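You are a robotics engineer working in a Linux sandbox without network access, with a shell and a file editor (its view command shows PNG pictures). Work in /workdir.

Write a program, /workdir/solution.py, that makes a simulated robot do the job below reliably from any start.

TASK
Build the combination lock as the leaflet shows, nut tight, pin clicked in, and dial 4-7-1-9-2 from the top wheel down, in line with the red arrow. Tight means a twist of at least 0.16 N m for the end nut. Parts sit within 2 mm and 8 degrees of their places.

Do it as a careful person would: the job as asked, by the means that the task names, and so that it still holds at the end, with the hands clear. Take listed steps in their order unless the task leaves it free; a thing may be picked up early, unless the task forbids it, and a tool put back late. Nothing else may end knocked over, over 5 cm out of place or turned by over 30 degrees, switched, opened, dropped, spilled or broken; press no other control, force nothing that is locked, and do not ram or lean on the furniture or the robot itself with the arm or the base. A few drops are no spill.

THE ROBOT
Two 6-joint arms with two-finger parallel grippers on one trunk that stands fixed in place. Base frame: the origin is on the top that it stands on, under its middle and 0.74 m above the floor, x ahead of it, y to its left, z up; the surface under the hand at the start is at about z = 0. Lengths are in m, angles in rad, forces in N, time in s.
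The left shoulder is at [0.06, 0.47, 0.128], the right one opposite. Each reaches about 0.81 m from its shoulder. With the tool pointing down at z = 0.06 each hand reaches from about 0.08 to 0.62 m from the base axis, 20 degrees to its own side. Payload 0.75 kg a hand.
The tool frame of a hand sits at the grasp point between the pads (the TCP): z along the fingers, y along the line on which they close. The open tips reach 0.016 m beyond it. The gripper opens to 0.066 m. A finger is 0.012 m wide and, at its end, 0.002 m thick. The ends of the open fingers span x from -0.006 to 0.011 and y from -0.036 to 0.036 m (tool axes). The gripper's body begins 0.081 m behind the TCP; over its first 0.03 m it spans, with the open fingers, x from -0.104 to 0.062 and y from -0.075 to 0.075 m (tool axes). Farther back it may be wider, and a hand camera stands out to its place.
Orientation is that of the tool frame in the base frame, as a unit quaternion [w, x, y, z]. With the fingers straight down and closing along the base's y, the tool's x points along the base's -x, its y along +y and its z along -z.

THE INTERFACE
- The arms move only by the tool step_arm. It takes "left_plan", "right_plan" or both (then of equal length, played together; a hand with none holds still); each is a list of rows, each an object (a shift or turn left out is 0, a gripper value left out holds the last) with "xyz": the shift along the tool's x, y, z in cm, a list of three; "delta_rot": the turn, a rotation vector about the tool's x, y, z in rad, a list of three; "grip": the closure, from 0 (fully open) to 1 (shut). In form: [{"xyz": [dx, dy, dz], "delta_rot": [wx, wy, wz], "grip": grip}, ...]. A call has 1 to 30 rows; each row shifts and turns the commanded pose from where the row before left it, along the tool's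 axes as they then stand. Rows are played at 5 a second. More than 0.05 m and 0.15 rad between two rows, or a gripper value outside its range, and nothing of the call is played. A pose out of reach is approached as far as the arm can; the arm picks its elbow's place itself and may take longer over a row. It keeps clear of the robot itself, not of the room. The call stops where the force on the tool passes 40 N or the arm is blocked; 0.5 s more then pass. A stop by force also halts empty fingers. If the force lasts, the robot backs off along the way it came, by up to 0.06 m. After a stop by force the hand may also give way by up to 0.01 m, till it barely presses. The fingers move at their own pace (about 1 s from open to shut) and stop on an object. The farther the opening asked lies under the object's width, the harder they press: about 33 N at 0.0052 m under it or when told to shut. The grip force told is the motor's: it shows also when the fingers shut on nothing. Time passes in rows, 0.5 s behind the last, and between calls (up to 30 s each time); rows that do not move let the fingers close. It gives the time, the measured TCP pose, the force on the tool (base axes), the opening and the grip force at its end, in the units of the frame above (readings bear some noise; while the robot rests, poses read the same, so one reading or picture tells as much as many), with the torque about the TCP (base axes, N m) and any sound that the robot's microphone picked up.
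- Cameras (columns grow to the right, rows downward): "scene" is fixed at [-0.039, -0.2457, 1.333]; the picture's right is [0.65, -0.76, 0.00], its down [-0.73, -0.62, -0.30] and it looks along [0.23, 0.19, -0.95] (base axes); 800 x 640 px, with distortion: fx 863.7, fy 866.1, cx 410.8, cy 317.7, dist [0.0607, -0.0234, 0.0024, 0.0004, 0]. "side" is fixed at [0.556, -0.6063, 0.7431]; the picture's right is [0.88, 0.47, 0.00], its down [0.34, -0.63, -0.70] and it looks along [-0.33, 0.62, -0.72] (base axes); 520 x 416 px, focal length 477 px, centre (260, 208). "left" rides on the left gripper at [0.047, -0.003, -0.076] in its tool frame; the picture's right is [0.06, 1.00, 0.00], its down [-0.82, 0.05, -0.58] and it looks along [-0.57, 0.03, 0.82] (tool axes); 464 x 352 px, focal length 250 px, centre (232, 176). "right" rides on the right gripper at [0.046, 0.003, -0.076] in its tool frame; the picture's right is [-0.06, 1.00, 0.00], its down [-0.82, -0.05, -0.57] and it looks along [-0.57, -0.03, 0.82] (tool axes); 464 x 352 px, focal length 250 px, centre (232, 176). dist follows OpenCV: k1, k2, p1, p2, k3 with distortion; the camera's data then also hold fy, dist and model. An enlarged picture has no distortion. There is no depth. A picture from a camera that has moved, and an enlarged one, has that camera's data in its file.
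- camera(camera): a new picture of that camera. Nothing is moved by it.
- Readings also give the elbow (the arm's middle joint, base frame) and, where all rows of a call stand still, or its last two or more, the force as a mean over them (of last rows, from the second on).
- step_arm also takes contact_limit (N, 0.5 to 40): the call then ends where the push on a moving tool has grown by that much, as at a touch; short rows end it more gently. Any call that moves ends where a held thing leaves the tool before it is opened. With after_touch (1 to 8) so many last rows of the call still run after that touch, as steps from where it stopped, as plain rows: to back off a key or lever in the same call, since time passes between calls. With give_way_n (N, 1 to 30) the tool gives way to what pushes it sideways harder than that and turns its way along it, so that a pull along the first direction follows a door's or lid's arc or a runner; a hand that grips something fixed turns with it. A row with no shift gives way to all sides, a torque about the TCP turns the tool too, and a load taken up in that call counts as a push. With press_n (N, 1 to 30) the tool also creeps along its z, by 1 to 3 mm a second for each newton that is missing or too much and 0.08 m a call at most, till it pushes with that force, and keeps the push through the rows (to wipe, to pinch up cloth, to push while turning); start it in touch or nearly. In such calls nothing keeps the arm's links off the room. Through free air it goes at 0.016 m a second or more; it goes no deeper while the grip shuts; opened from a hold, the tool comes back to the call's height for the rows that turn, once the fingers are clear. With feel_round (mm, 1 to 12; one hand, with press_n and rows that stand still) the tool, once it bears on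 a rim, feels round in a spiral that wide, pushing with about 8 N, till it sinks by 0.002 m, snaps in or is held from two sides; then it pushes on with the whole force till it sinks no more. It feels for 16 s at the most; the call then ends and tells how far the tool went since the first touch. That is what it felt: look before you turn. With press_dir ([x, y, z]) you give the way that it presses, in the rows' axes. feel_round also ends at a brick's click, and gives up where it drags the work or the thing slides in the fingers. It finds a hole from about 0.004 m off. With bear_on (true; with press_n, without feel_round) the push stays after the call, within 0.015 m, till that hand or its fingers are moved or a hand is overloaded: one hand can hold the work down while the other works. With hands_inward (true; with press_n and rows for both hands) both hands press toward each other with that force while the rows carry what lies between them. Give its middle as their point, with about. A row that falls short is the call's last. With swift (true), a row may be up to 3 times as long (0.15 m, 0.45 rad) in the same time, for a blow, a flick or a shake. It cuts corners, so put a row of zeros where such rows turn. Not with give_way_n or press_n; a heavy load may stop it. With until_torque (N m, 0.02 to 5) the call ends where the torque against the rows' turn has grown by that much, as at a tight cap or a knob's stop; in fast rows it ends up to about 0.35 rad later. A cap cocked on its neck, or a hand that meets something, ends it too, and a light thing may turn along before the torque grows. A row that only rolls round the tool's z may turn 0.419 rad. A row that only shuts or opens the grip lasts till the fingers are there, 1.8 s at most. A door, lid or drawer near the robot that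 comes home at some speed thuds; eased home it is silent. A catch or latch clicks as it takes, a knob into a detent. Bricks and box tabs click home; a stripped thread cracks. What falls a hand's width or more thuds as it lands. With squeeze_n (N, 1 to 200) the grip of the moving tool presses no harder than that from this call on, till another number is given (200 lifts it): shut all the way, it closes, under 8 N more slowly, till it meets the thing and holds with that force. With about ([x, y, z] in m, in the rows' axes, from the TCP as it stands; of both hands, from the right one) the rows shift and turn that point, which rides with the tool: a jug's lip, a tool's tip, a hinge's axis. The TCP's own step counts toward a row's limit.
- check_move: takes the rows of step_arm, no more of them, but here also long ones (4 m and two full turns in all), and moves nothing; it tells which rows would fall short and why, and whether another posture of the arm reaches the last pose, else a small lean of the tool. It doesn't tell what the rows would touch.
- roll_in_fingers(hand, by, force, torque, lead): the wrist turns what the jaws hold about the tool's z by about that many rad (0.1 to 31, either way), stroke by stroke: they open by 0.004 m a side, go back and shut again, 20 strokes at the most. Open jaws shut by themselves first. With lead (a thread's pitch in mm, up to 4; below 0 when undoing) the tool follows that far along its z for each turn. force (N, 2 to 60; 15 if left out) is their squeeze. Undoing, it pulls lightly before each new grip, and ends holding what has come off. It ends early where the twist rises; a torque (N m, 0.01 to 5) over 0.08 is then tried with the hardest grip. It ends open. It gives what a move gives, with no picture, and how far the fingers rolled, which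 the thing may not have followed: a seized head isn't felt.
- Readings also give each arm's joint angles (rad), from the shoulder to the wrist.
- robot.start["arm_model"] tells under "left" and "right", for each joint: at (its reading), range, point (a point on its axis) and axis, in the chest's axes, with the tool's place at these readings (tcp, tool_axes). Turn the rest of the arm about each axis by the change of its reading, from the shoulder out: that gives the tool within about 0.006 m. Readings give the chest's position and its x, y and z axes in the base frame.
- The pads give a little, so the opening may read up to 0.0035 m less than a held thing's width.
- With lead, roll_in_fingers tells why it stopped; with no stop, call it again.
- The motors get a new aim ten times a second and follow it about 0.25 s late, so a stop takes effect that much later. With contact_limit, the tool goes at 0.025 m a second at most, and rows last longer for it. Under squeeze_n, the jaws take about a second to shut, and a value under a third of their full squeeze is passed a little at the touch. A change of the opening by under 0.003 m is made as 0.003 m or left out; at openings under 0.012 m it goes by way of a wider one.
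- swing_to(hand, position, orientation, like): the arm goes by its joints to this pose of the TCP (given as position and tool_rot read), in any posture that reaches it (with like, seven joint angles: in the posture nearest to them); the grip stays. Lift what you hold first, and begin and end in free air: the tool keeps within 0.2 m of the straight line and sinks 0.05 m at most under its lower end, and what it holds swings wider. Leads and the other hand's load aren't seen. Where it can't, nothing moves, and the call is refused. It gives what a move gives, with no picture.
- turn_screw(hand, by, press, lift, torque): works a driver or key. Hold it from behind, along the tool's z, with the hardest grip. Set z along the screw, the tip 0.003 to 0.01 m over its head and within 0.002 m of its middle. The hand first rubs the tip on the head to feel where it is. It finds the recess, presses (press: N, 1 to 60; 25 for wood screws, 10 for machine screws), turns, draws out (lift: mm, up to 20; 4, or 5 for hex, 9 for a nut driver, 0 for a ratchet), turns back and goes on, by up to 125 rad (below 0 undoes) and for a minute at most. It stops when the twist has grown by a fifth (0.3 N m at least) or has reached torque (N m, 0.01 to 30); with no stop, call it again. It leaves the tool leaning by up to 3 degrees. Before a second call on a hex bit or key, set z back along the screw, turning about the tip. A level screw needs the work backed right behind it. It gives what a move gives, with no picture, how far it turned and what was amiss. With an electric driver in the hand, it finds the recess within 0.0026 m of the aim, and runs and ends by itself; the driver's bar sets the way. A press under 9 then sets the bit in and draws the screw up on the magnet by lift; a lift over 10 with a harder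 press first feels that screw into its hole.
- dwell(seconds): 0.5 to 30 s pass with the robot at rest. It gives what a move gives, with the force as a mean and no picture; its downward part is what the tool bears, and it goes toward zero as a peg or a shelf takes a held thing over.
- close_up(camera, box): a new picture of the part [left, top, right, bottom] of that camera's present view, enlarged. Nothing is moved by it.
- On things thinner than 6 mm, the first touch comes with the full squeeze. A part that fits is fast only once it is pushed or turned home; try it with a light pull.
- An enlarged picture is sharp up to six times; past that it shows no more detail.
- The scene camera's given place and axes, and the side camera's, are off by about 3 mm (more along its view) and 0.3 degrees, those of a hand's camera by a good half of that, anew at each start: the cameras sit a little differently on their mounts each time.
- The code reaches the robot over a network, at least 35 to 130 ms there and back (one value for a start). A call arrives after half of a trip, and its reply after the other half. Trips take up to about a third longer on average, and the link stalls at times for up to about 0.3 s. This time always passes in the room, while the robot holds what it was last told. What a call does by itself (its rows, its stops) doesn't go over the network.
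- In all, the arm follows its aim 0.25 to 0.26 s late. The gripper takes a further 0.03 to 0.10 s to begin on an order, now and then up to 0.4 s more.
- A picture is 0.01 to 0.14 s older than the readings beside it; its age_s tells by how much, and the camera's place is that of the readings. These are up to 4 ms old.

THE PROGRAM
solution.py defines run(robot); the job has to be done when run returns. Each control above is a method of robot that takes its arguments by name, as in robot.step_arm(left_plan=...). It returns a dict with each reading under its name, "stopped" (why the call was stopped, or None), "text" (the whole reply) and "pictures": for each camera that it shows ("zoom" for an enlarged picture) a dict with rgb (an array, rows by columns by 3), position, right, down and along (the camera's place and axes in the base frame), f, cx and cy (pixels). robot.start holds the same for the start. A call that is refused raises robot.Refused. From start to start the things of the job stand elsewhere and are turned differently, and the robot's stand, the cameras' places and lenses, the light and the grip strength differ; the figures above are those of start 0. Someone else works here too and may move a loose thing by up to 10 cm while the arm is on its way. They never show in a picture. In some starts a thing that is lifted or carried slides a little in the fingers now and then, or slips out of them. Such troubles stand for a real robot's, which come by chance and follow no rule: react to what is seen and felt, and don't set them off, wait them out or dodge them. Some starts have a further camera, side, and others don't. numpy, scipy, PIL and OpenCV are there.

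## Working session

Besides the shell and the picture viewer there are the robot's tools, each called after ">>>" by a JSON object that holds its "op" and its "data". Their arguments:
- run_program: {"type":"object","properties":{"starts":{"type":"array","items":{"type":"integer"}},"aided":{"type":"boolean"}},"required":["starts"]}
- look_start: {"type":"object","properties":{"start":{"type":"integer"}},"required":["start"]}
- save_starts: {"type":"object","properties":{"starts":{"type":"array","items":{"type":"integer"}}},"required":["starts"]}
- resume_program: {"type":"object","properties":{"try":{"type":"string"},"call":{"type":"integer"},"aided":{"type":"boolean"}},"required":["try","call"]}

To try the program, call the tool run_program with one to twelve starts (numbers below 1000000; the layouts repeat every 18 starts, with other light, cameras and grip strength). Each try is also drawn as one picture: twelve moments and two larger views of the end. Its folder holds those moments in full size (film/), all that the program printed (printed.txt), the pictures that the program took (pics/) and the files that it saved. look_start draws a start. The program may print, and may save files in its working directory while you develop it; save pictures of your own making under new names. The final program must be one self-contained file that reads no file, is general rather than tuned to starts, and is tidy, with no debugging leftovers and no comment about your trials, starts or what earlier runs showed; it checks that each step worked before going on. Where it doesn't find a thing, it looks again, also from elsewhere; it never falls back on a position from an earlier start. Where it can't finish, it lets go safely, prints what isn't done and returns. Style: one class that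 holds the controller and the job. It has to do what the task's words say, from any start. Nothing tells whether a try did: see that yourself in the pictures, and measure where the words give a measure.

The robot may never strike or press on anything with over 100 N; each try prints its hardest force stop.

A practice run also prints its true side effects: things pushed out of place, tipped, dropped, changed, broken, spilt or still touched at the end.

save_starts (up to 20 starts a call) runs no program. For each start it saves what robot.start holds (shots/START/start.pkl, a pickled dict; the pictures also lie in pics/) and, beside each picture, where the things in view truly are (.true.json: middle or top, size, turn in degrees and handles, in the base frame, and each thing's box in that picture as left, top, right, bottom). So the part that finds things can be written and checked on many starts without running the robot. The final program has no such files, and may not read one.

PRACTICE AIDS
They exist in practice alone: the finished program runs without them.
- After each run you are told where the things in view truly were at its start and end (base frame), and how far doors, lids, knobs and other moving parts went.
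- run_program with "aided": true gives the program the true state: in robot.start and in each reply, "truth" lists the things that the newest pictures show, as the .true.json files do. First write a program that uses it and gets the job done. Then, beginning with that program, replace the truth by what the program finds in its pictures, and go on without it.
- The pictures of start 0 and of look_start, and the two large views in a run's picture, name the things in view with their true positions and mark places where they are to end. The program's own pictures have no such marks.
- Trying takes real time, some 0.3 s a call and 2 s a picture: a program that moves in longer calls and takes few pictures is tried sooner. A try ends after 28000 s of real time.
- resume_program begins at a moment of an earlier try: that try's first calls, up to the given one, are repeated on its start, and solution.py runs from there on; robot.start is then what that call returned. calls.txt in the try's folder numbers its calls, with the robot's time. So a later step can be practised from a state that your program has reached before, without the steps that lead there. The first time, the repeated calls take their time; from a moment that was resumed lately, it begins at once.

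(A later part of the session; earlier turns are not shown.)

View /workdir/v/m.png

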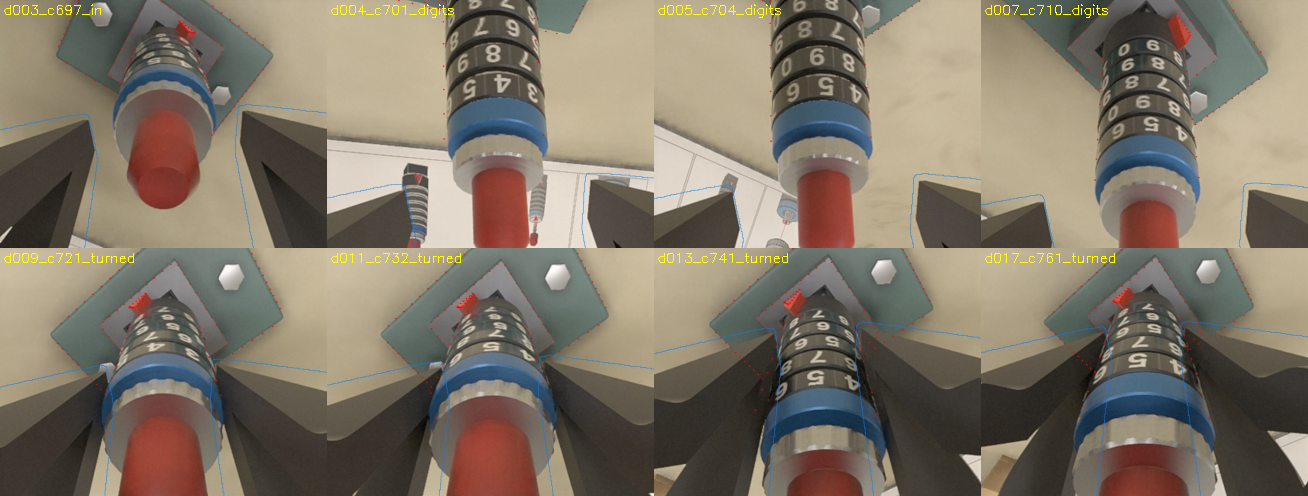

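```bash
cd /workdir && ls && wc -l src/* *.py && cat src/10_vis.py
```

```text
an1.py
an2.py
base.py
build.sh
cal1.py
cal2.py
cal3.py
cal4.py
cal5.py
cal6.py
dbg.py
dev_common.py
e2.py
e3.py
e4.py
e5.py
mont.py
pics
plot.py
pnp0.py
runs
shots
solution.py
src
start0
t1.py
t2.py
t3.py
t4.py
t5.py
t6.py
v
vis.py
   259 src/10_vis.py
   224 src/20_things.py
   586 src/40_class.py
     7 an1.py
    12 an2.py
    60 base.py
    29 cal1.py
    39 cal2.py
    17 cal3.py
    51 cal4.py
    17 cal5.py
    12 cal6.py
    32 dbg.py
   131 dev_common.py
    15 e2.py
    26 e3.py
    25 e4.py
    25 e5.py
    16 mont.py
    14 plot.py
    18 pnp0.py
  1241 solution.py
    20 t1.py
    26 t2.py
    63 t3.py
    24 t4.py
    45 t5.py
    41 t6.py
     8 vis.py
  3083 total
import cv2
import numpy as np
from types import SimpleNamespace as Record
from scipy.spatial.transform import Rotation

MM = 1e-3
X_AXIS, Y_AXIS, Z_AXIS = np.eye(3)


# ---------------------------------------------------------------- poses (4 x 4 matrices)

def turn(vector):
    return cv2.Rodrigues(np.asarray(vector, float))[0]


def turn_vector(matrix):
    return Rotation.from_matrix(matrix).as_rotvec()


def pose(position=(0, 0, 0), axes=None):
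    result = np.eye(4)
    result[:3, 3] = position
    if axes is not None:
        result[:3, :3] = axes
    return result


def upright(position, yaw=0.0):
    return pose(position, turn([0, 0, yaw]))


def invert(frame):
    return pose(-frame[:3, :3].T @ frame[:3, 3], frame[:3, :3].T)


def carry(frame, points):
    return np.asarray(points) @ frame[:3, :3].T + frame[:3, 3]


def nudge(frame, step):
    """Shifts a frame and turns it about its own origin, both along the parent's axes."""
    return pose(frame[:3, 3] + step[:3], turn(step[3:]) @ frame[:3, :3])


def offset(goal, frame):
    """The nudge that takes frame to goal."""
    return np.r_[goal[:3, 3] - frame[:3, 3], turn_vector(goal[:3, :3] @ frame[:3, :3].T)]


def yaw_of(frame):
    return np.arctan2(frame[1, 0] - frame[0, 1], frame[0, 0] + frame[1, 1])


def wrap(angle, period=2 * np.pi):
    return (angle + period / 2) % period - period / 2


def unit(vectors):
    return vectors / (np.linalg.norm(vectors, axis=-1, keepdims=True) + 1e-12)


# ---------------------------------------------------------------- pictures

def make_view(picture):
    axes = np.array([picture["right"], picture["down"], picture["along"]], float).T
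    rgb = np.asarray(picture["rgb"])
    return Record(rgb=rgb, frame=pose(picture["position"], Rotation.from_matrix(axes).as_matrix()),
                  focal=np.array([picture["f"], picture.get("fy", picture["f"])], float),
                  centre=np.array([picture["cx"], picture["cy"]], float) - 0.5,
                  dist=picture.get("dist"), size=np.array(rgb.shape[1::-1]),
                  tone=cv2.GaussianBlur(np.sqrt(rgb.astype(np.float32) + 4), (0, 0), 0.8),
                  free=np.ones(rgb.shape[:2], np.uint8))


def project(view, points):
    local = (np.asarray(points) - view.frame[:3, 3]) @ view.frame[:3, :3]
    xy = local[..., :2] / np.maximum(local[..., 2:], 1e-3)
    if view.dist is not None:
        k1, k2, p1, p2, k3 = view.dist
        x, y = xy[..., 0], xy[..., 1]
        rr = np.minimum(x * x + y * y, 1.0)
        gain = 1 + rr * (k1 + rr * (k2 + rr * k3))
        xy = np.stack([x * gain + 2 * p1 * x * y + p2 * (rr + 2 * x * x),
                       y * gain + p1 * (rr + 2 * y * y) + 2 * p2 * x * y], -1)
    return xy * view.focal + view.centre


def sample(image, pixels):
    grid = np.asarray(pixels, np.float32)
    flat = grid.reshape(len(grid), -1, 2)
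    values = cv2.remap(image, flat, None, cv2.INTER_LINEAR, borderMode=cv2.BORDER_REPLICATE)
    return values.reshape(grid.shape[:-1] + image.shape[2:])


def in_sight(view, pixels, margin=2):
    inside = np.all((pixels > margin) & (pixels < view.size - 1 - margin), axis=-1)
    cells = np.clip(np.round(pixels).astype(int), 0, view.size - 1)
    return inside & (view.free[cells[..., 1], cells[..., 0]] > 0)


# ---------------------------------------------------------------- edge models
# A shape has curves (rows of point and tangent) and solids that hide them; sizes are given in mm.

def circle(radius, z, count=48, start=0.0, end=2 * np.pi):
    angle = start + (np.arange(count) + 0.5) * (end - start) / count
    c, s, zero = np.cos(angle), np.sin(angle), np.zeros(count)
    return np.c_[radius * c * MM, radius * s * MM, zero + z * MM, -s, c, zero]


def line(a, b, count=10):
    a, b = np.array(a, float), np.array(b, float)
    share = (np.arange(count)[:, None] + 0.5) / count
    return np.c_[(a + (b - a) * share) * MM, np.tile(unit(b - a), (count, 1))]


def rectangle(half_x, half_y, z, count=10):
    corners = [(half_x, half_y, z), (-half_x, half_y, z), (-half_x, -half_y, z), (half_x, -half_y, z)]
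    return np.vstack([line(corners[i - 1], corners[i], count) for i in range(4)])


def double_d(radius, half_flat, z, count=14):
    """Outline of a round with flats that face +x and -x."""
    y, angle = np.sqrt(radius ** 2 - half_flat ** 2) - 0.7, np.arccos(half_flat / radius) + 0.1
    return np.vstack([line((half_flat, -y, z), (half_flat, y, z), count),
                      line((-half_flat, -y, z), (-half_flat, y, z), count),
                      circle(radius, z, count, angle, np.pi - angle),
                      circle(radius, z, count, -angle, angle - np.pi)])


def flanks(eye, radius, z0, z1, count=6):
    """The two outline edges of an upright cylinder seen from eye."""
    bearing, distance = np.arctan2(eye[1], eye[0]), np.hypot(eye[0], eye[1]) / MM
    if distance < 1.3 * radius:
        return np.zeros((0, 6))
    half = np.arccos(radius / distance)
    spots = [(radius * np.cos(a), radius * np.sin(a)) for a in (bearing - half, bearing + half)]
    return np.vstack([line((*xy, z0), (*xy, z1), count) for xy in spots])


def tube(inner, outer, z0, z1):
    def holds(x, y, z):
        rr = x * x + y * y
        return (rr >= inner ** 2) & (rr < outer ** 2) & (z > z0) & (z < z1)
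    return holds


def block(half_x, half_y, z0, z1):
    return lambda x, y, z: (abs(x) < half_x) & (abs(y) < half_y) & (z > z0) & (z < z1)


RAY_STEPS = np.r_[np.geomspace(0.5, 12, 14), np.arange(15, 125, 4)]


def unhidden(curves, solids, eye):
    rays = curves[:, None, :3] / MM + unit(eye - curves[:, :3])[:, None] * RAY_STEPS[:, None]
    hidden = np.zeros(len(curves), bool)
    for solid in solids:
        hidden |= solid(rays[..., 0], rays[..., 1], rays[..., 2]).any(1)
    return ~hidden


def outline(view, shape, frame):
    """A shape's visible edge points: where they lie on it, their pixels and their normals."""
    eye = carry(invert(frame), view.frame[:3, 3])
    curves, solids = shape(eye)
    curves = curves[unhidden(curves, solids, eye)]
    pixels = project(view, carry(frame, curves[:, :3]))
    along = unit(project(view, carry(frame, curves[:, :3] + 1e-4 * curves[:, 3:])) - pixels)
    return curves[:, :3], pixels, along[:, ::-1] * [1, -1]


def find_edges(view, pixels, normals, width):
    """The nearest strong edge along each normal: its offset in pixels and its strength."""
    steps = np.arange(-width - 1, width + 1.01, 0.5)
    grid = (pixels[:, None, None] + normals[:, None, None] * steps[:, None, None]
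            + (normals[:, ::-1] * [1, -1])[:, None, None] * np.array([-1.5, 0, 1.5])[:, None])
    profile = sample(view.tone, grid).mean(2)
    slope = np.linalg.norm(profile[:, 2:] - profile[:, :-2], axis=2)
    before, here, after = slope[:, :-2], slope[:, 1:-1], slope[:, 2:]
    peaks = np.where((here >= before) & (here > after), here, 0)
    best = np.argmax(np.sqrt(peaks) * np.exp(-0.5 * (steps[2:-2] / width) ** 2), 1)
    rows = np.arange(len(pixels))
    a, b, c = before[rows, best], here[rows, best], after[rows, best]
    shift = np.clip(0.5 * (a - c) / np.minimum(a - 2 * b + c, -1e-6), -0.5, 0.5)
    return steps[2:-2][best] + 0.5 * shift, peaks[rows, best]


def pixel_jacobian(view, points, origin, normals):
    """Change of each edge's offset, in pixels, with a nudge about origin."""
    local = (points - view.frame[:3, 3]) @ view.frame[:3, :3]
    scaled = normals * view.focal / local[:, 2:]
    pull = np.c_[scaled, -np.sum(scaled * local[:, :2], 1) / local[:, 2]] @ view.frame[:3, :3].T
    return np.c_[pull, np.cross(points - origin, pull)]


def fit_shape(views, shape, start, spread, prior=None, widths=(7, 5, 4, 3, 2.5, 2, 2)):
    """Fits a shape's pose to the edges in views; spread is the prior's deviation or covariance."""
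    prior = start if prior is None else prior
    spread = np.asarray(spread, float)
    stiffness = np.diag(spread ** -2) if spread.ndim == 1 else np.linalg.inv(spread)
    frame = start
    for width in widths:
        rows, misses, weights = [np.zeros((0, 6))], [[]], [[]]
        for view in views:
            points, pixels, normals = outline(view, shape, frame)
            seen = in_sight(view, pixels)
            if seen.any():
                miss, strength = find_edges(view, pixels[seen], normals[seen], width)
                rows.append(pixel_jacobian(view, carry(frame, points[seen]), frame[:3, 3], normals[seen]))
                misses.append(miss)
                weights.append(np.clip((strength - 0.1) / 0.3, 0, 1))
        rows, misses, weights = np.vstack(rows), np.concatenate(misses), np.concatenate(weights)
        step, pull = np.zeros(6), offset(prior, frame)
        for _ in range(4):
            trust = weights / (1 + ((misses - rows @ step) / (0.3 * width)) ** 2) ** 2
            information = rows.T @ (rows * trust[:, None]) + stiffness
            step = np.linalg.solve(information, rows.T @ (trust * misses) + stiffness @ pull)
        frame = nudge(frame, step)
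    agree = weights * (abs(misses - rows @ step) < 1.2)
    return Record(frame=frame, covariance=np.linalg.inv(information), count=len(misses),
                  support=agree.sum() / max(len(misses), 20))


def edge_field(view, shrink):
    """Edge strength across each of twelve directions, in a picture made smaller by shrink."""
    small = cv2.resize(view.tone, None, fx=1 / shrink, fy=1 / shrink, interpolation=cv2.INTER_AREA)
    free = cv2.resize(view.free, small.shape[1::-1], interpolation=cv2.INTER_NEAREST)
    gx, gy = (cv2.Sobel(small, cv2.CV_32F, *order, scale=1 / 8) for order in ((1, 0), (0, 1)))
    xx, xy, yy = (gx * gx).sum(2), (gx * gy).sum(2), (gy * gy).sum(2)
    strength = np.sqrt(xx + yy)
    direction = np.arctan2(2 * xy, xx - yy)
    level = strength ** 2 / (strength ** 2 + 0.25 ** 2) * free
    return [cv2.GaussianBlur(level * (np.exp(5 * (np.cos(direction - np.pi * k / 6) - 1)) - 0.18),
                             (0, 0), 0.8).astype(np.float32) for k in range(12)]


def search_shape(view, shape, frames, reach, shrink=2):
    """Slides each candidate pose across the picture by up to reach (m); returns the best and its score."""
    field = edge_field(view, shrink)
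    depth = carry(invert(view.frame), frames[0][:3, 3])[2]
    span = int(np.clip(reach / depth * view.focal[0] / shrink, 2, 120))
    padded = [np.pad(layer, 2 * span + 1) for layer in field]
    best_score, best = -1.0, frames[0]
    for frame in frames:
        _, pixels, normals = outline(view, shape, frame)
        cells = np.round((pixels + 0.5) / shrink - 0.5).astype(int) + span + 1
        layers = np.round(np.arctan2(normals[:, 1], normals[:, 0]) / (np.pi / 12)).astype(int) % 12
        usable = np.all((cells >= 0) & (cells < np.array(padded[0].shape[::-1]) - 2 * span), 1)
        total = np.zeros((2 * span + 1,) * 2, np.float32)
        for (x, y), layer in zip(cells[usable], layers[usable]):
            total += padded[layer][y:y + 2 * span + 1, x:x + 2 * span + 1]
        y, x = np.unravel_index(total.argmax(), total.shape)
        score = total[y, x] / max(len(cells), 1)
        if score > best_score:
            local = carry(invert(view.frame), frame[:3, 3])
            shift = np.r_[(np.array([x, y]) - span) * shrink / view.focal * local[2], 0]
            swing = view.frame[:3, :3] @ np.cross(unit(local), unit(local + shift))
            best_score, best = score, nudge(frame, np.r_[view.frame[:3, :3] @ shift, swing])
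    return best, best_score
```

```bash
cd /workdir && cat src/20_things.py
```

```text
# ---------------------------------------------------------------- the things (sizes in mm)

FIRST_SEAT, STACK_PITCH, SPINDLE_TOP, THREAD_PITCH = 42.0, 11.0, 115.0, 1.75
STACK = ["hub", "wheel"] * 5 + ["collar", "nut", "pin"]
SEATS = [FIRST_SEAT + STACK_PITCH * (k // 2) + 2 * (k % 2) for k in range(11)] + [105.0, 67.0]


def ring_shape(outer, top, foot, bore, bore_top):
    curves = np.vstack([circle(outer, top), circle(foot, 0.4),
                        circle(bore, bore_top, 36), circle(bore, 0.4, 36)])
    return lambda eye: (curves, [tube(bore + 0.2, outer - 0.2, 0.3, top - 0.3)])


def hub_shape(eye):
    def body(x, y, z):
        solid = tube(0, 10.6, 0.6, 10.6)(x, y, z) | tube(0, 14.6, 0.6, 1.3)(x, y, z)
        return solid & ((abs(x) > 6.6) | (x * x + y * y > 8.6 ** 2))
    return np.vstack([circle(15, 1.4), circle(10.8, 3.0, 20), circle(10.8, 10.8, 40),
                      double_d(8.28, 6.29, 10.9, 12), double_d(8.28, 6.29, 0.55, 12)]), [body]


def pin_shape(eye):
    curves = [circle(6, 75, 24), circle(9, 69.5, 32), circle(9, 48.3, 32),
              flanks(eye, 9, 49, 69, 10), flanks(eye, 3.3, 4, 46, 14)]
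    return np.vstack(curves), [tube(0, 8.7, 48.3, 69.5), tube(0, 6, 69, 74.8)]


def threaded(shape, height):
    """A ring's shape where the spindle, with the ring at height on it, hides some of it."""
    spindle = [tube(0, 5.9, -height, SPINDLE_TOP - height), tube(0, 8, -height, 98 - height)]
    return lambda eye: (shape(eye)[0], shape(eye)[1] + spindle)


def plate_outline(eye, half_x=34, half_y=52, top=10.6, rounding=3.2):
    """The outline of a plate with rounded edges."""
    edges = []
    for normal, half, along, length in ((X_AXIS, half_x, Y_AXIS, half_y), (Y_AXIS, half_y, X_AXIS, half_x)):
        for out in (normal, -normal):
            near = eye @ out / MM > half
            core = out * (half - rounding) + Z_AXIS * (rounding - 1.2 if near else top - rounding)
            ray = eye / MM - core
            rim = core + rounding * unit(out * ray[2] - Z_AXIS * (ray @ out))
            edges.append(line(rim - along * (length - 4), rim + along * (length - 4), 16))
    return np.vstack(edges)


def lock_shape(count):
    """The lock on its plate with the first count parts on it; the arrow faces -x."""
    wheels_top = FIRST_SEAT + STACK_PITCH * min(count // 2, 5) + 8 * (count > 10)
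    stack_top = max(wheels_top, FIRST_SEAT + STACK_PITCH * min((count + 1) // 2, 5))
    arrow = [(-20.4, -5.2, 26.1), (-20.4, 0, 40.6), (-20.4, 5.2, 26.1)]

    def shape(eye):
        curves = [plate_outline(eye), rectangle(22.4, 22.4, 22.6), flanks(eye, 17, 26, wheels_top, 8)]
        curves += [line(arrow[k - 1], arrow[k], 6) for k in range(3)]
        solids = [block(22.1, 22.1, 0, 22.5), tube(0, 16.5, 0, wheels_top - 0.5), tube(0, 10.5, 0, stack_top),
                  lambda x, y, z: tube(0, 7.7, 0, 97.6)(x, y, z) & (abs(x) < 5.8), tube(0, 5.5, 0, 112.6)]
        if count == 0:
            curves += [circle(16.75, 42, 32), double_d(8, 6.08, 42, 6)]
        if count < 9:
            curves += [flanks(eye, 8, stack_top + 4, 95, 12), double_d(8, 6.08, 97.75, 6)]
        if count < 12:
            curves += [flanks(eye, 5.82, 106, 112, 4), circle(5.83, 112.8, 24), circle(3.6, 113.8, 24)]
        else:
            solids += [tube(0, 14.5, 0, 114.5), tube(0, 8.7, 0, 142 if count > 12 else 0)]
        return np.vstack(curves), solids
    return shape


# width: where the fingers take it; tips: height of the fingertips over its underside;
# opening: for the grasp; leans: of the hand that mounts it
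RING_LEANS = (0.0, -0.17, -0.35)
PARTS = {
    "hub": Record(shape=hub_shape, radius=15, height=11, width=21.6, tips=2.6, opening=28, leans=RING_LEANS),
    "wheel": Record(shape=ring_shape(17, 7.7, 17.08, 11.25, 7.35), radius=17, height=8.5, width=34, tips=1.2,
                    opening=46, leans=RING_LEANS),
    "collar": Record(shape=ring_shape(17, 7.65, 17, 8.26, 7.33), radius=17, height=8, width=34, tips=1.2,
                     opening=46, leans=RING_LEANS),
    "nut": Record(shape=ring_shape(14.5, 10, 14.8, 5.97, 10), radius=15, height=10, width=30, tips=2.0,
                  opening=42, leans=(0.0,)),
    "pin": Record(shape=pin_shape, radius=9, height=75, width=18, tips=53, opening=34,
                  leans=RING_LEANS + (-0.55, -0.75))}


# ---------------------------------------------------------------- the hand (tool axes, mm)

FULL_OPENING, TIP, PAD_X = 66.0, 15.5, 2.0
DOWN = np.diag([-1.0, 1.0, -1.0])
FINGER_SECTIONS = [(-5, 9, 2, 16), (-8, 12, 6, 6), (-14, 15, 12, -14), (-22, 21, 20, -41), (-31, 31, 28, -60)]
HAND_BOXES = [(-35, 32, -76, 76, -102, -78), (32, 63, -12, 12, -102, -74), (-113, -35, -26, 26, -141, -100),
              (-35, 35, -35, 35, -230, -102)]


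def fingers_shape(gap):
    curves = []
    for side in (1, -1):
        def at(x, out, z):
            return x, side * (gap / 2 + out), z
        curves += [line(at(7.2, 0, 15.4), at(-2.8, 0, 15.4), 8), line(at(-3.8, 0, 15.4), at(-14.7, 3.4, -25.6), 16),
                   line(at(8.2, 0.5, 15.4), at(15.4, 11.9, -15.6), 16)]
    return lambda eye: (np.vstack(curves), [])


def finger_corners(gap, side):
    return MM * np.array([(x, side * (gap / 2 + y), z) for x0, x1, thickness, z in FINGER_SECTIONS
                          for x in (x0, x1) for y in (0, thickness)])


def hand_boxes(gap):
    """The hand as boxes: rows of middle and half size (m)."""
    boxes, ends = list(HAND_BOXES), [section[3] for section in FINGER_SECTIONS[:-1]] + [-78]
    for (x0, x1, thickness, _), near, far in zip(FINGER_SECTIONS[1:], ends, ends[1:]):
        boxes += [(x0, x1, gap / 2, gap / 2 + thickness, far, near),
                  (x0, x1, -gap / 2 - thickness, -gap / 2, far, near)]
    bounds = MM * np.array(boxes, float).reshape(-1, 3, 2)
    return bounds.mean(2), (bounds[..., 1] - bounds[..., 0]) / 2


def clearance(tool, boxes, balls):
    """Least distance between the hand's boxes and balls (rows of middle and radius)."""
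    local = carry(invert(tool), balls[:, :3])
    beyond = np.maximum(abs(local[:, None] - boxes[0]) - boxes[1], 0)
    return np.min(np.linalg.norm(beyond, axis=2) - balls[:, 3:])


def hide(view, points, margin=4):
    """Marks the picture within the hull of points as not to be used."""
    hull = cv2.convexHull(np.clip(project(view, points), -2e4, 2e4).astype(np.int32))
    cv2.fillConvexPoly(view.free, hull, 0)
    cv2.polylines(view.free, [hull], True, 0, 2 * margin)


def tool_pose(point, yaw, lean, pad_x=PAD_X):
    """The tool with the middle between its fingertips at point; it leans about its y axis."""
    axes = turn([0, 0, yaw]) @ DOWN @ turn([0, lean, 0])
    return pose(point - axes @ np.array([pad_x, 0, TIP]) * MM, axes)


# ---------------------------------------------------------------- the arm
# Its errors: six joint offsets, three sags, a shift of its base, and a nudge of its camera.

ERROR_SPREAD = np.array([0.04] * 6 + [0.02] * 3 + [0.007, 0.007, 0.004] + [0.002] * 3 + [0.004] * 3)


def make_chain(model, chest):
    used = [k for k, (low, high) in enumerate(model["range"]) if high > low]
    points = np.array(model["point"])[used] + chest
    tool = pose(np.array(model["tcp"]) + chest, Rotation.from_matrix(np.array(model["tool_axes"]).T).as_matrix())
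    return Record(used=used, home=np.array(model["at"])[used], limits=np.array(model["range"])[used],
                  points=points, axes=unit(np.array(model["axis"])[used]), tool=tool, shoulder=points[1],
                  wrist=carry(invert(tool), points[4]),
                  reach=np.linalg.norm(points[2] - points[1]) + np.linalg.norm(points[4] - points[2]))


def forward(chain, joints, errors=None):
    """The tool's pose and its Jacobian; with errors, where the tool truly is at these readings."""
    axes, shift = np.eye(3), np.zeros(3)
    if errors is not None:
        levers = forward(chain, joints)[1][2] * [0, 1, 1, 0, 1, 0]
        joints = joints + errors[:6] + levers * np.r_[0, errors[6:8], 0, errors[8], 0]
        shift = errors[9:12]
    points, directions = np.zeros((6, 3)), np.zeros((6, 3))
    for k in range(6):
        points[k], directions[k] = axes @ chain.points[k] + shift, axes @ chain.axes[k]
        axes = axes @ turn(chain.axes[k] * (joints[k] - chain.home[k]))
        shift = points[k] - axes @ chain.points[k]
    frame = pose(shift, axes) @ chain.tool
    return frame, np.vstack([np.cross(directions, frame[:3, 3] - points).T, directions.T])


def inverse(chain, goal, joints, errors=None):
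    """Joint readings near the given ones that put the tool at goal, or None."""
    joints = np.array(joints, float)
    for _ in range(40):
        frame, jacobian = forward(chain, joints, errors)
        miss = offset(goal, frame)
        if abs(miss).max() < 1e-5:
            return joints
        step = np.linalg.solve(jacobian.T @ jacobian + 1e-6 * np.eye(6), jacobian.T @ miss)
        joints += step * min(1, 0.4 / abs(step).max())
    return None


def bearing(chain, point):
    return np.arctan2(point[1] - chain.shoulder[1], point[0] - chain.shoulder[0])


def stretch(chain, tool):
    """How much of its full length the arm needs for this pose."""
    return np.linalg.norm(carry(tool, chain.wrist) - chain.shoulder) / chain.reach


def posture(chain, goal, errors=None):
    """The joints for goal with the elbow up and the wrist unflipped, or None."""
    swing = wrap(bearing(chain, carry(goal, chain.wrist)) - bearing(chain, chain.points[4]))
    seed = chain.home + np.r_[swing * chain.axes[0, 2], np.zeros(5)]
    local = invert(forward(chain, seed)[0]) @ goal
    seed[5] += yaw_of(local) * np.sign(chain.axes[5] @ chain.tool[:3, 2])
    joints = inverse(chain, goal, seed, errors)
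    if joints is None:
        return None
    joints[5] = wrap(joints[5])
    inside = np.all(joints > chain.limits[:, 0] + 0.12) and np.all(joints < chain.limits[:, 1] - 0.12)
    return joints if inside and abs(joints[3]) < 1.3 else None


def plan_rows(start, frames):
    rows = []
    for before, frame in zip([start] + frames, frames):
        local = invert(before) @ frame
        rows.append({"xyz": (100 * local[:3, 3]).tolist(), "delta_rot": turn_vector(local[:3, :3]).tolist()})
    return rows


def straight(start, step, pace):
    """Poses from start along a nudge, at most pace (m) apart."""
    count = int(max(1, np.ceil(np.linalg.norm(step[:3]) / pace), np.ceil(np.linalg.norm(step[3:]) / 0.12)))
    return [nudge(start, step * (k + 1) / count) for k in range(count)]


def lift(frame, height):
    return nudge(frame, np.r_[0, 0, height, 0, 0, 0])
```

```bash
cd /workdir && sed -n 1,330p src/40_class.py
```

```text
# ---------------------------------------------------------------- the controller and the job

TRAVEL_HEIGHT = 0.19
DEAD_BAND = np.array([5, 12, 5, 2.5, 1.3, 7]) * 1e-3
LEAST_STEP = np.array([5, 12, 5, 0, 0, 8]) * 1e-3
AWKWARD = 1.6
PECKS = [(0, 0, 0), (0, 0, 0), (0.9, 0, 0.03), (-0.9, 0, -0.03), (0, 1.2, 0.05), (0, -1.2, -0.05), (0, 0, 0),
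         (1.6, 0.8, -0.02), (-1.6, -0.8, 0.02), (0, 0, 0.08), (0, 0, -0.08)]
LOOSE_FIT = np.array([0.01, 0.01, 0.01, 0.08, 0.08, 0.2])
VIEW_NOISE = np.array([0.2 * MM] * 3 + [0.003] * 3)


class LockBuilder:
    def __init__(self, robot):
        self.robot = robot
        self.arms = [self.make_arm(name) for name in ("left", "right")]
        self.lock = self.leaflet = self.stand = None
        self.loose = []
        self.count = 0

    def make_arm(self, name):
        start = self.robot.start
        arm = Record(name=name, chain=make_chain(start["arm_model"][name], start["chest position"]),
                     errors=np.zeros(len(ERROR_SPREAD)), sag=np.zeros(6), sightings=[], held=None,
                     lock=None, knows_lock=False, parked=None, lens=make_view(start["pictures"][name]))
        self.note(arm, start)
        arm.aim, arm.mount = arm.read, invert(arm.read) @ arm.lens.frame
        return arm

    # ------------------------------------------------------------ moving an arm

    def note(self, arm, reply):
        w, x, y, z = reply[arm.name + "_tool_rot"]
        arm.read = pose(reply[arm.name + "_position"], Rotation.from_quat([x, y, z, w]).as_matrix())
        arm.joints = np.array(reply[arm.name + "_joint angles"])[arm.chain.used]
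        arm.gap = reply[arm.name + "_finger_gap"] / MM
        arm.force = np.array(reply[arm.name + "_contact_force"])

    def tool(self, arm, read=None):
        """Where the tool, or a frame that rides with it, truly is."""
        correction = forward(arm.chain, arm.joints, arm.errors)[0] @ invert(forward(arm.chain, arm.joints)[0])
        return correction @ (arm.read if read is None else read)

    def play(self, arm, frames, opening=None, **options):
        """Commands the tool through frames; tells whether it went without a stop."""
        arm.parked = None
        for first in range(0, len(frames), 30):
            rows = plan_rows(arm.aim, frames[first:first + 30])
            if opening is not None:
                rows[0]["grip"] = float(np.clip(1 - opening / FULL_OPENING, 0, 1))
            reply = self.robot.step_arm(**{arm.name + "_plan": rows}, **options)
            self.note(arm, reply)
            arm.aim = frames[first + len(rows) - 1]
            if reply["stopped"] or any("out of reach" in key for key in reply) or "press_n" in options:
                arm.aim, arm.sag = arm.read, np.zeros(6)
                return False
        return True

    def grip(self, arm, opening):
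        self.play(arm, [arm.aim], opening)

    def drive(self, arm, path, opening=None, **options):
        """Leads the joints along path; their aims run ahead by what weight and friction take."""
        start, way, aims = arm.joints, np.zeros(6), []
        for before, joints in zip([start] + path, path):
            way = np.where(abs(joints - before) > 2e-4, np.sign(joints - before), way)
            aims.append(joints + arm.sag + way * DEAD_BAND)
        if not self.play(arm, [forward(arm.chain, aim)[0] for aim in aims], opening, **options):
            return False
        lead = aims[-1] - arm.joints
        moved = (abs(arm.joints - start) > 0.0015) & (way != 0)
        sag = np.where(moved, lead - way * DEAD_BAND, np.clip(arm.sag, lead - DEAD_BAND, lead + DEAD_BAND))
        arm.sag = np.clip(arm.sag + (0.5 if len(path) < 6 else 0.8) * (sag - arm.sag), -0.06, 0.06)
        return True

    def steer(self, arm, goal, pace=0.015, **options):
        """One straight move to goal; stiff joints that would barely move rest, and the wrist makes up for them."""
        here, residue = self.tool(arm), invert(forward(arm.chain, arm.joints)[0]) @ arm.read
        path = [arm.joints]
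        for frame in straight(here, offset(goal, here), pace):
            path.append(inverse(arm.chain, frame @ invert(residue), path[-1], arm.errors))
            if path[-1] is None:
                return False
        change = path[-1] - arm.joints
        tool, jacobian = forward(arm.chain, path[-1], arm.errors)
        climbing = abs(goal[2, 3] - here[2, 3]) > 1.5 * MM
        resting = (abs(change) < LEAST_STEP) & ~(climbing & (abs(jacobian[2] * change) > 0.9 * MM))
        point = [0, 0, TIP * MM] if arm.held is None else arm.held.frame[:3, 3]
        jacobian[:3] += np.cross(jacobian[3:].T, tool[:3, :3] @ point).T
        jacobian *= np.array([1, 1, 0.3, 0.02, 0.02, 0.05])[:, None]
        instead = -change * resting
        instead[~resting] = np.linalg.lstsq(jacobian[:, ~resting], -jacobian @ instead, rcond=None)[0]
        return self.drive(arm, [joints + instead * k / (len(path) - 1) for k, joints in enumerate(path)][1:], **options)

    def settle(self, arm, goal, within=0.6 * MM, tries=6):
        """Brings the tool sideways onto goal, at the height that it has."""
        for _ in range(tries):
            miss = self.miss(arm, goal)
            if np.linalg.norm(miss[:2]) < within and abs(miss[3:]).max() < 0.025:
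                return True
            self.steer(arm, lift(goal, -miss[2]))
        return False

    def miss(self, arm, goal):
        """What lies between the tool and goal, at the held part or else at the fingertips."""
        point = pose([0, 0, TIP * MM] if arm.held is None else arm.held.frame[:3, 3])
        return offset(goal @ point, self.tool(arm) @ point)

    def lower(self, arm, goal, stride=0.012):
        """Goes down to goal until it is there or is held up; gives the height left."""
        height, lag, sag = -self.miss(arm, goal)[2], 0.0, arm.sag
        while height > 1.6 * MM and lag < 4.5 * MM:
            step = min(stride, height)
            if not self.steer(arm, lift(goal, height - step), pace=stride / 2):
                break
            before, height = height, -self.miss(arm, goal)[2]
            if before - height > 0.5 * step:
                lag, sag = 0.0, arm.sag
            else:
                lag += step - (before - height)
        arm.sag = sag
        return -self.miss(arm, goal)[2]

    def rise(self, arm, height):
        """Goes straight up by at least height, as far as the arm reaches."""
        start = self.tool(arm)
        for _ in range(3):
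            extra = height + 3 * MM
            while extra > 4 * MM and stretch(arm.chain, lift(start, extra)) > 0.985:
                extra -= 3 * MM
            self.steer(arm, lift(start, extra), pace=0.012)
            if self.tool(arm)[2, 3] > start[2, 3] + min(height, extra - 3 * MM) - 2 * MM:
                break

    # ------------------------------------------------------------ keeping clear

    def obstacles(self, arm, but=None):
        """What a hand must keep clear of, as balls; the wall that the leaflet leans on is a huge one."""
        top = 143 if self.count == len(STACK) else SPINDLE_TOP
        wide = SEATS[min(self.count, 11)] + (8 if self.count > 11 else 0)
        groups = [(np.eye(4), [(x, y, z, 25) for x in (-20, 20) for y in (-20, 20) for z in (10, 40)])]
        if arm.lock is not None:
            groups.append((arm.lock, [(0, 0, z, 18 if z < wide else 9) for z in np.arange(top - 7, 20, -6)]
                           + [(x, y, 10, 13) for x in (-12, 12) for y in (-12, 12)]
                           + [(x, y, 4, 9) for x in (-27, -9, 9, 27) for y in (-45, -27, -9, 9, 27, 45)]))
        if self.leaflet is not None:
            groups.append((self.leaflet, [(193 * s, y, 265 * s, 8) for s in np.linspace(0, 1, 17)
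                                          for y in np.linspace(-210, 210, 22)]))
            groups.append((upright(carry(self.leaflet, [0.185, 0, 0]), yaw_of(self.lock)), [(5e4, 0, 0, 5e4)]))
        if self.stand is not None:
            groups.append((self.stand, [(x, y, 18, 17) for x in (-17, 0, 17) for y in (-17, 0, 17)]))
        for part in self.loose:
            if part is not but:
                ring = [(12 * np.cos(a), 12 * np.sin(a), 4, 6) for a in np.arange(8) * np.pi / 4]
                groups.append((part.frame, [(0, 0, z, 10) for z in (45, 55, 67)] if part.kind == "pin" else ring))
        return np.vstack([np.c_[carry(frame, MM * np.array(balls)[:, :3]), MM * np.array(balls)[:, 3]]
                          for frame, balls in groups])

    def outline_boxes(self, arm):
        middles, halves = hand_boxes(arm.gap)
        if arm.held is None:
            return middles, halves
        part = PARTS[arm.held.kind]
        return (np.vstack([middles, carry(arm.held.frame, [0, 0, part.height / 2 * MM])]),
                np.vstack([halves, MM * np.array([part.radius, part.radius, part.height / 2])]))

    def raised(self, arm, tool, radius):
        """The joints for a high, upright pose in the direction of tool, no farther out than radius."""
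        out = tool[:2, 3] - arm.chain.shoulder[:2]
        spot = np.r_[arm.chain.shoulder[:2] + unit(out) * min(np.linalg.norm(out), radius), TRAVEL_HEIGHT]
        heading = np.arctan2(-tool[0, 1], tool[1, 1])
        for share in (1.0, 0.8):
            yaw = bearing(arm.chain, spot) + share * wrap(heading - bearing(arm.chain, spot))
            joints = posture(arm.chain, tool_pose(spot, yaw, 0), arm.errors)
            if joints is not None:
                return joints
        return None

    def route(self, arm, stations):
        """Joint readings, one for each row, through stations."""
        path = [arm.joints]
        for station in stations:
            start = path[-1]
            sweep = np.linalg.norm(forward(arm.chain, (start + station) / 2)[1][:3] @ (station - start))
            turning = np.linalg.norm(forward(arm.chain, (start + station) / 2)[1][3:] @ (station - start))
            count = int(np.ceil(max(sweep / 0.03, turning / 0.1, abs(station - start).max() / 0.13, 1)))
            path += [start + (station - start) * (k + 1) / count for k in range(count)]
        return path[1:]

    def allowed(self, arm, frames):
        every = -(-len(frames) // 29)
        rows = plan_rows(arm.aim, frames[::-every][::-1])
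        return "every row is in reach" in self.robot.check_move(**{arm.name + "_plan": rows})["text"]

    def travel(self, arm, goal, opening=None):
        """Goes through free air to goal, by the shortest of a few ways that keeps clear; tells whether it did."""
        end, here = posture(arm.chain, goal, arm.errors), self.tool(arm)
        if end is None:
            return False
        boxes, balls = self.outline_boxes(arm), self.obstacles(arm)
        wanted = min(0.02, clearance(here, boxes, balls) - 2 * MM, clearance(goal, boxes, balls) - 2 * MM)
        floor = min(here[2, 3], goal[2, 3]) - 5 * MM
        over = [posture(arm.chain, lift(frame, 0.04), arm.errors) if stretch(arm.chain, lift(frame, 0.04)) < 0.975
                else None for frame in (here, goal)]
        ways = [[], over] + [[over[0], self.raised(arm, here, radius), self.raised(arm, goal, radius), over[1]]
                             for radius in (0.48, 0.38, 0.28)]
        options = []
        for rank, way in enumerate(ways):
            path = self.route(arm, [station for station in way if station is not None] + [end])
            tools = [forward(arm.chain, joints, arm.errors)[0] for joints in path]
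            room = min(clearance(tool, boxes, balls) for tool in tools)
            lack = max(wanted - room, floor - min(tool[2, 3] for tool in tools), 0)
            options.append((lack, rank, room, path))
        for _, _, room, path in sorted(options, key=lambda option: option[:2]):
            frames = [forward(arm.chain, joints)[0] for joints in path]
            if room > min(wanted, 0) and self.allowed(arm, frames):
                return self.drive(arm, [(arm.joints + path[0]) / 2] + path + path[-1:], opening)
        return False

    def park(self, arm, swing=0.45):
        """Folds the arm back beside its shoulder, turned outward by swing."""
        if arm.parked == swing:
            return
        directions = [swing * np.sign(arm.chain.shoulder[1])]
        if self.leaflet is None:
            directions.insert(0, bearing(arm.chain, arm.read[:3, 3]))
        for direction in directions:
            spot = arm.chain.shoulder[:2] + 0.2 * np.array([np.cos(direction), np.sin(direction)])
            if not self.travel(arm, tool_pose(np.r_[spot, 0.23], direction, 0)):
                raise RuntimeError("the %s arm finds no free way back" % arm.name)
        arm.parked = swing

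    def make_room(self, arm):
        for other in self.arms:
            if other is not arm and other.parked is None:
                self.park(other)

    # ------------------------------------------------------------ hand cameras and what they teach about the arm

    def look(self, arm, target, extent):
        """A hand's picture of what lies within extent of target; the fingers are masked."""
        arm.lens.frame = self.tool(arm, arm.read @ arm.mount) @ nudge(np.eye(4), arm.errors[12:])
        depth = carry(invert(arm.lens.frame), target)[2]
        half = arm.lens.size / 2 * np.clip(extent / depth * arm.lens.focal[1] / (arm.lens.size[1] / 2), 0.25, 1)
        middle = np.clip(project(arm.lens, target), half, arm.lens.size - half)
        box = np.r_[middle - half, middle + half].round().tolist()
        view = make_view(self.robot.close_up(camera=arm.name, box=box)["pictures"]["zoom"])
        arm.read = view.frame @ invert(arm.mount)
        view.joints, view.mount = arm.joints, invert(forward(arm.chain, arm.joints)[0]) @ view.frame
        self.place_view(arm, view)
        for side in (1, -1):
            hide(view, carry(view.tool, finger_corners(arm.gap, side)))
        return view

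    def place_view(self, arm, view):
        camera = forward(arm.chain, view.joints, arm.errors)[0] @ view.mount
        view.frame, view.tool = camera @ nudge(np.eye(4), arm.errors[12:]), camera @ invert(arm.mount)

    def learn(self, arm, view, fit, truth, spread):
        """Takes in that the thing of fit is at truth ("lock", "tool" or a pose) and refits the arm's errors."""
        local = invert(view.frame) @ fit.frame
        noise = fit.covariance + np.diag(VIEW_NOISE ** 2 + np.square(spread))
        arm.sightings.append(Record(joints=view.joints, mount=view.mount, local=local, truth=truth,
                                    weight=np.linalg.inv(noise)))
        prior = np.r_[ERROR_SPREAD, 0.002, 0.002, 0.03] ** -2
        for sweep in range(3):
            drift = np.zeros(3) if arm.lock is None else offset(arm.lock, self.lock)[[0, 1, 5]]
            information, pull = np.diag(prior), -prior * np.r_[arm.errors, drift]
            for sighting in arm.sightings:
                miss, rows = self.explain(arm, sighting)
                fresh = sweep == 0 and sighting is arm.sightings[-1] and len(arm.sightings) < 8
                trust = 1 if fresh else 1 / (1 + miss @ sighting.weight @ miss / 30)
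                information += trust * rows.T @ sighting.weight @ rows
                pull += trust * rows.T @ sighting.weight @ miss
            step = np.linalg.solve(information, pull)
            arm.errors = arm.errors + step[:-3]
            if arm.lock is not None:
                arm.lock = nudge(arm.lock, np.r_[step[-3:-1], 0, 0, 0, step[-1]])
        self.place_view(arm, view)
        return view.frame @ local

    def explain(self, arm, sighting):
        """How far a sighting is from the truth, and how that changes with the errors and the lock's place."""
        tool, jacobian = forward(arm.chain, sighting.joints, arm.errors)
        camera = tool @ sighting.mount @ nudge(np.eye(4), arm.errors[12:])
        seen, axes = camera @ sighting.local, camera[:3, :3]
        rows = np.zeros((6, len(arm.errors) + 3))
        rows[:3, 12:15], rows[3:, 15:18] = axes, axes
        rows[:3, 15:18] = np.cross(axes.T, seen[:3, 3] - camera[:3, 3]).T
        if isinstance(sighting.truth, str) and sighting.truth == "tool":
            return offset(tool @ sighting.mount @ invert(arm.mount), seen), rows
        rows[:, :6] = jacobian
        rows[:3, :6] += np.cross(jacobian[3:].T, seen[:3, 3] - tool[:3, 3]).T
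        rows[:, 6:9] = rows[:, [1, 2, 4]] * jacobian[2, [1, 2, 4]]
        rows[:3, 9:12] = np.eye(3)
        if isinstance(sighting.truth, str):
            rows[[0, 1, 5], [18, 19, 20]] = -1
            return offset(arm.lock, seen), rows
        return offset(sighting.truth, seen), rows

    def sight_fingers(self, arm):
        view = self.look(arm, carry(self.tool(arm), [0, 0, 0]), 0.06)
        view.free[:] = 1
        shape = fingers_shape(arm.gap)
        start, _ = search_shape(view, shape, [view.tool], 0.005, 1)
        fit = fit_shape([view], shape, start, [0.003] * 3 + [0.004] * 3, view.tool)
        if fit.support > 0.5:
            self.learn(arm, view, fit, "tool", [0.3 * MM] * 3 + [0.01] * 3)

    def hide_held(self, arm, view):
        if arm.held is not None:
            part = PARTS[arm.held.kind]
            for radius, z0, z1 in ((9, 48, 75), (3.5, 0, 48)) if arm.held.kind == "pin" else ((part.radius, 0, part.height),):
                rims = np.vstack([circle(radius, z0, 16), circle(radius, z1, 16)])
                hide(view, carry(view.tool @ arm.held.frame, rims[:, :3]))

    def sight_lock(self, arm, view, reach=0.0):
        """Finds the lock in a hand's view; gives its pose as that view shows it, or None."""
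        shape, start = lock_shape(self.count), arm.lock
        if reach:
            guesses = [nudge(start, np.r_[0, 0, z, 0, 0, yaw]) for z in np.linspace(-reach, reach, 7) / 2
                       for yaw in np.linspace(-3 * reach, 3 * reach, 7)]
            start, _ = search_shape(view, shape, guesses, reach, 3)
        fit = fit_shape([view], shape, start, LOOSE_FIT, widths=(10, 8, 6, 5, 4, 3, 2, 2) if reach else (6, 4, 3, 2, 2))
        if fit.support < 0.55 or fit.count < 30:
            return None
        seen = self.learn(arm, view, fit, "lock", np.zeros(6))
        return fit_shape([view], shape, seen, [0.6 * MM] * 3 + [0.004] * 3, arm.lock, (3, 2, 2)).frame
```

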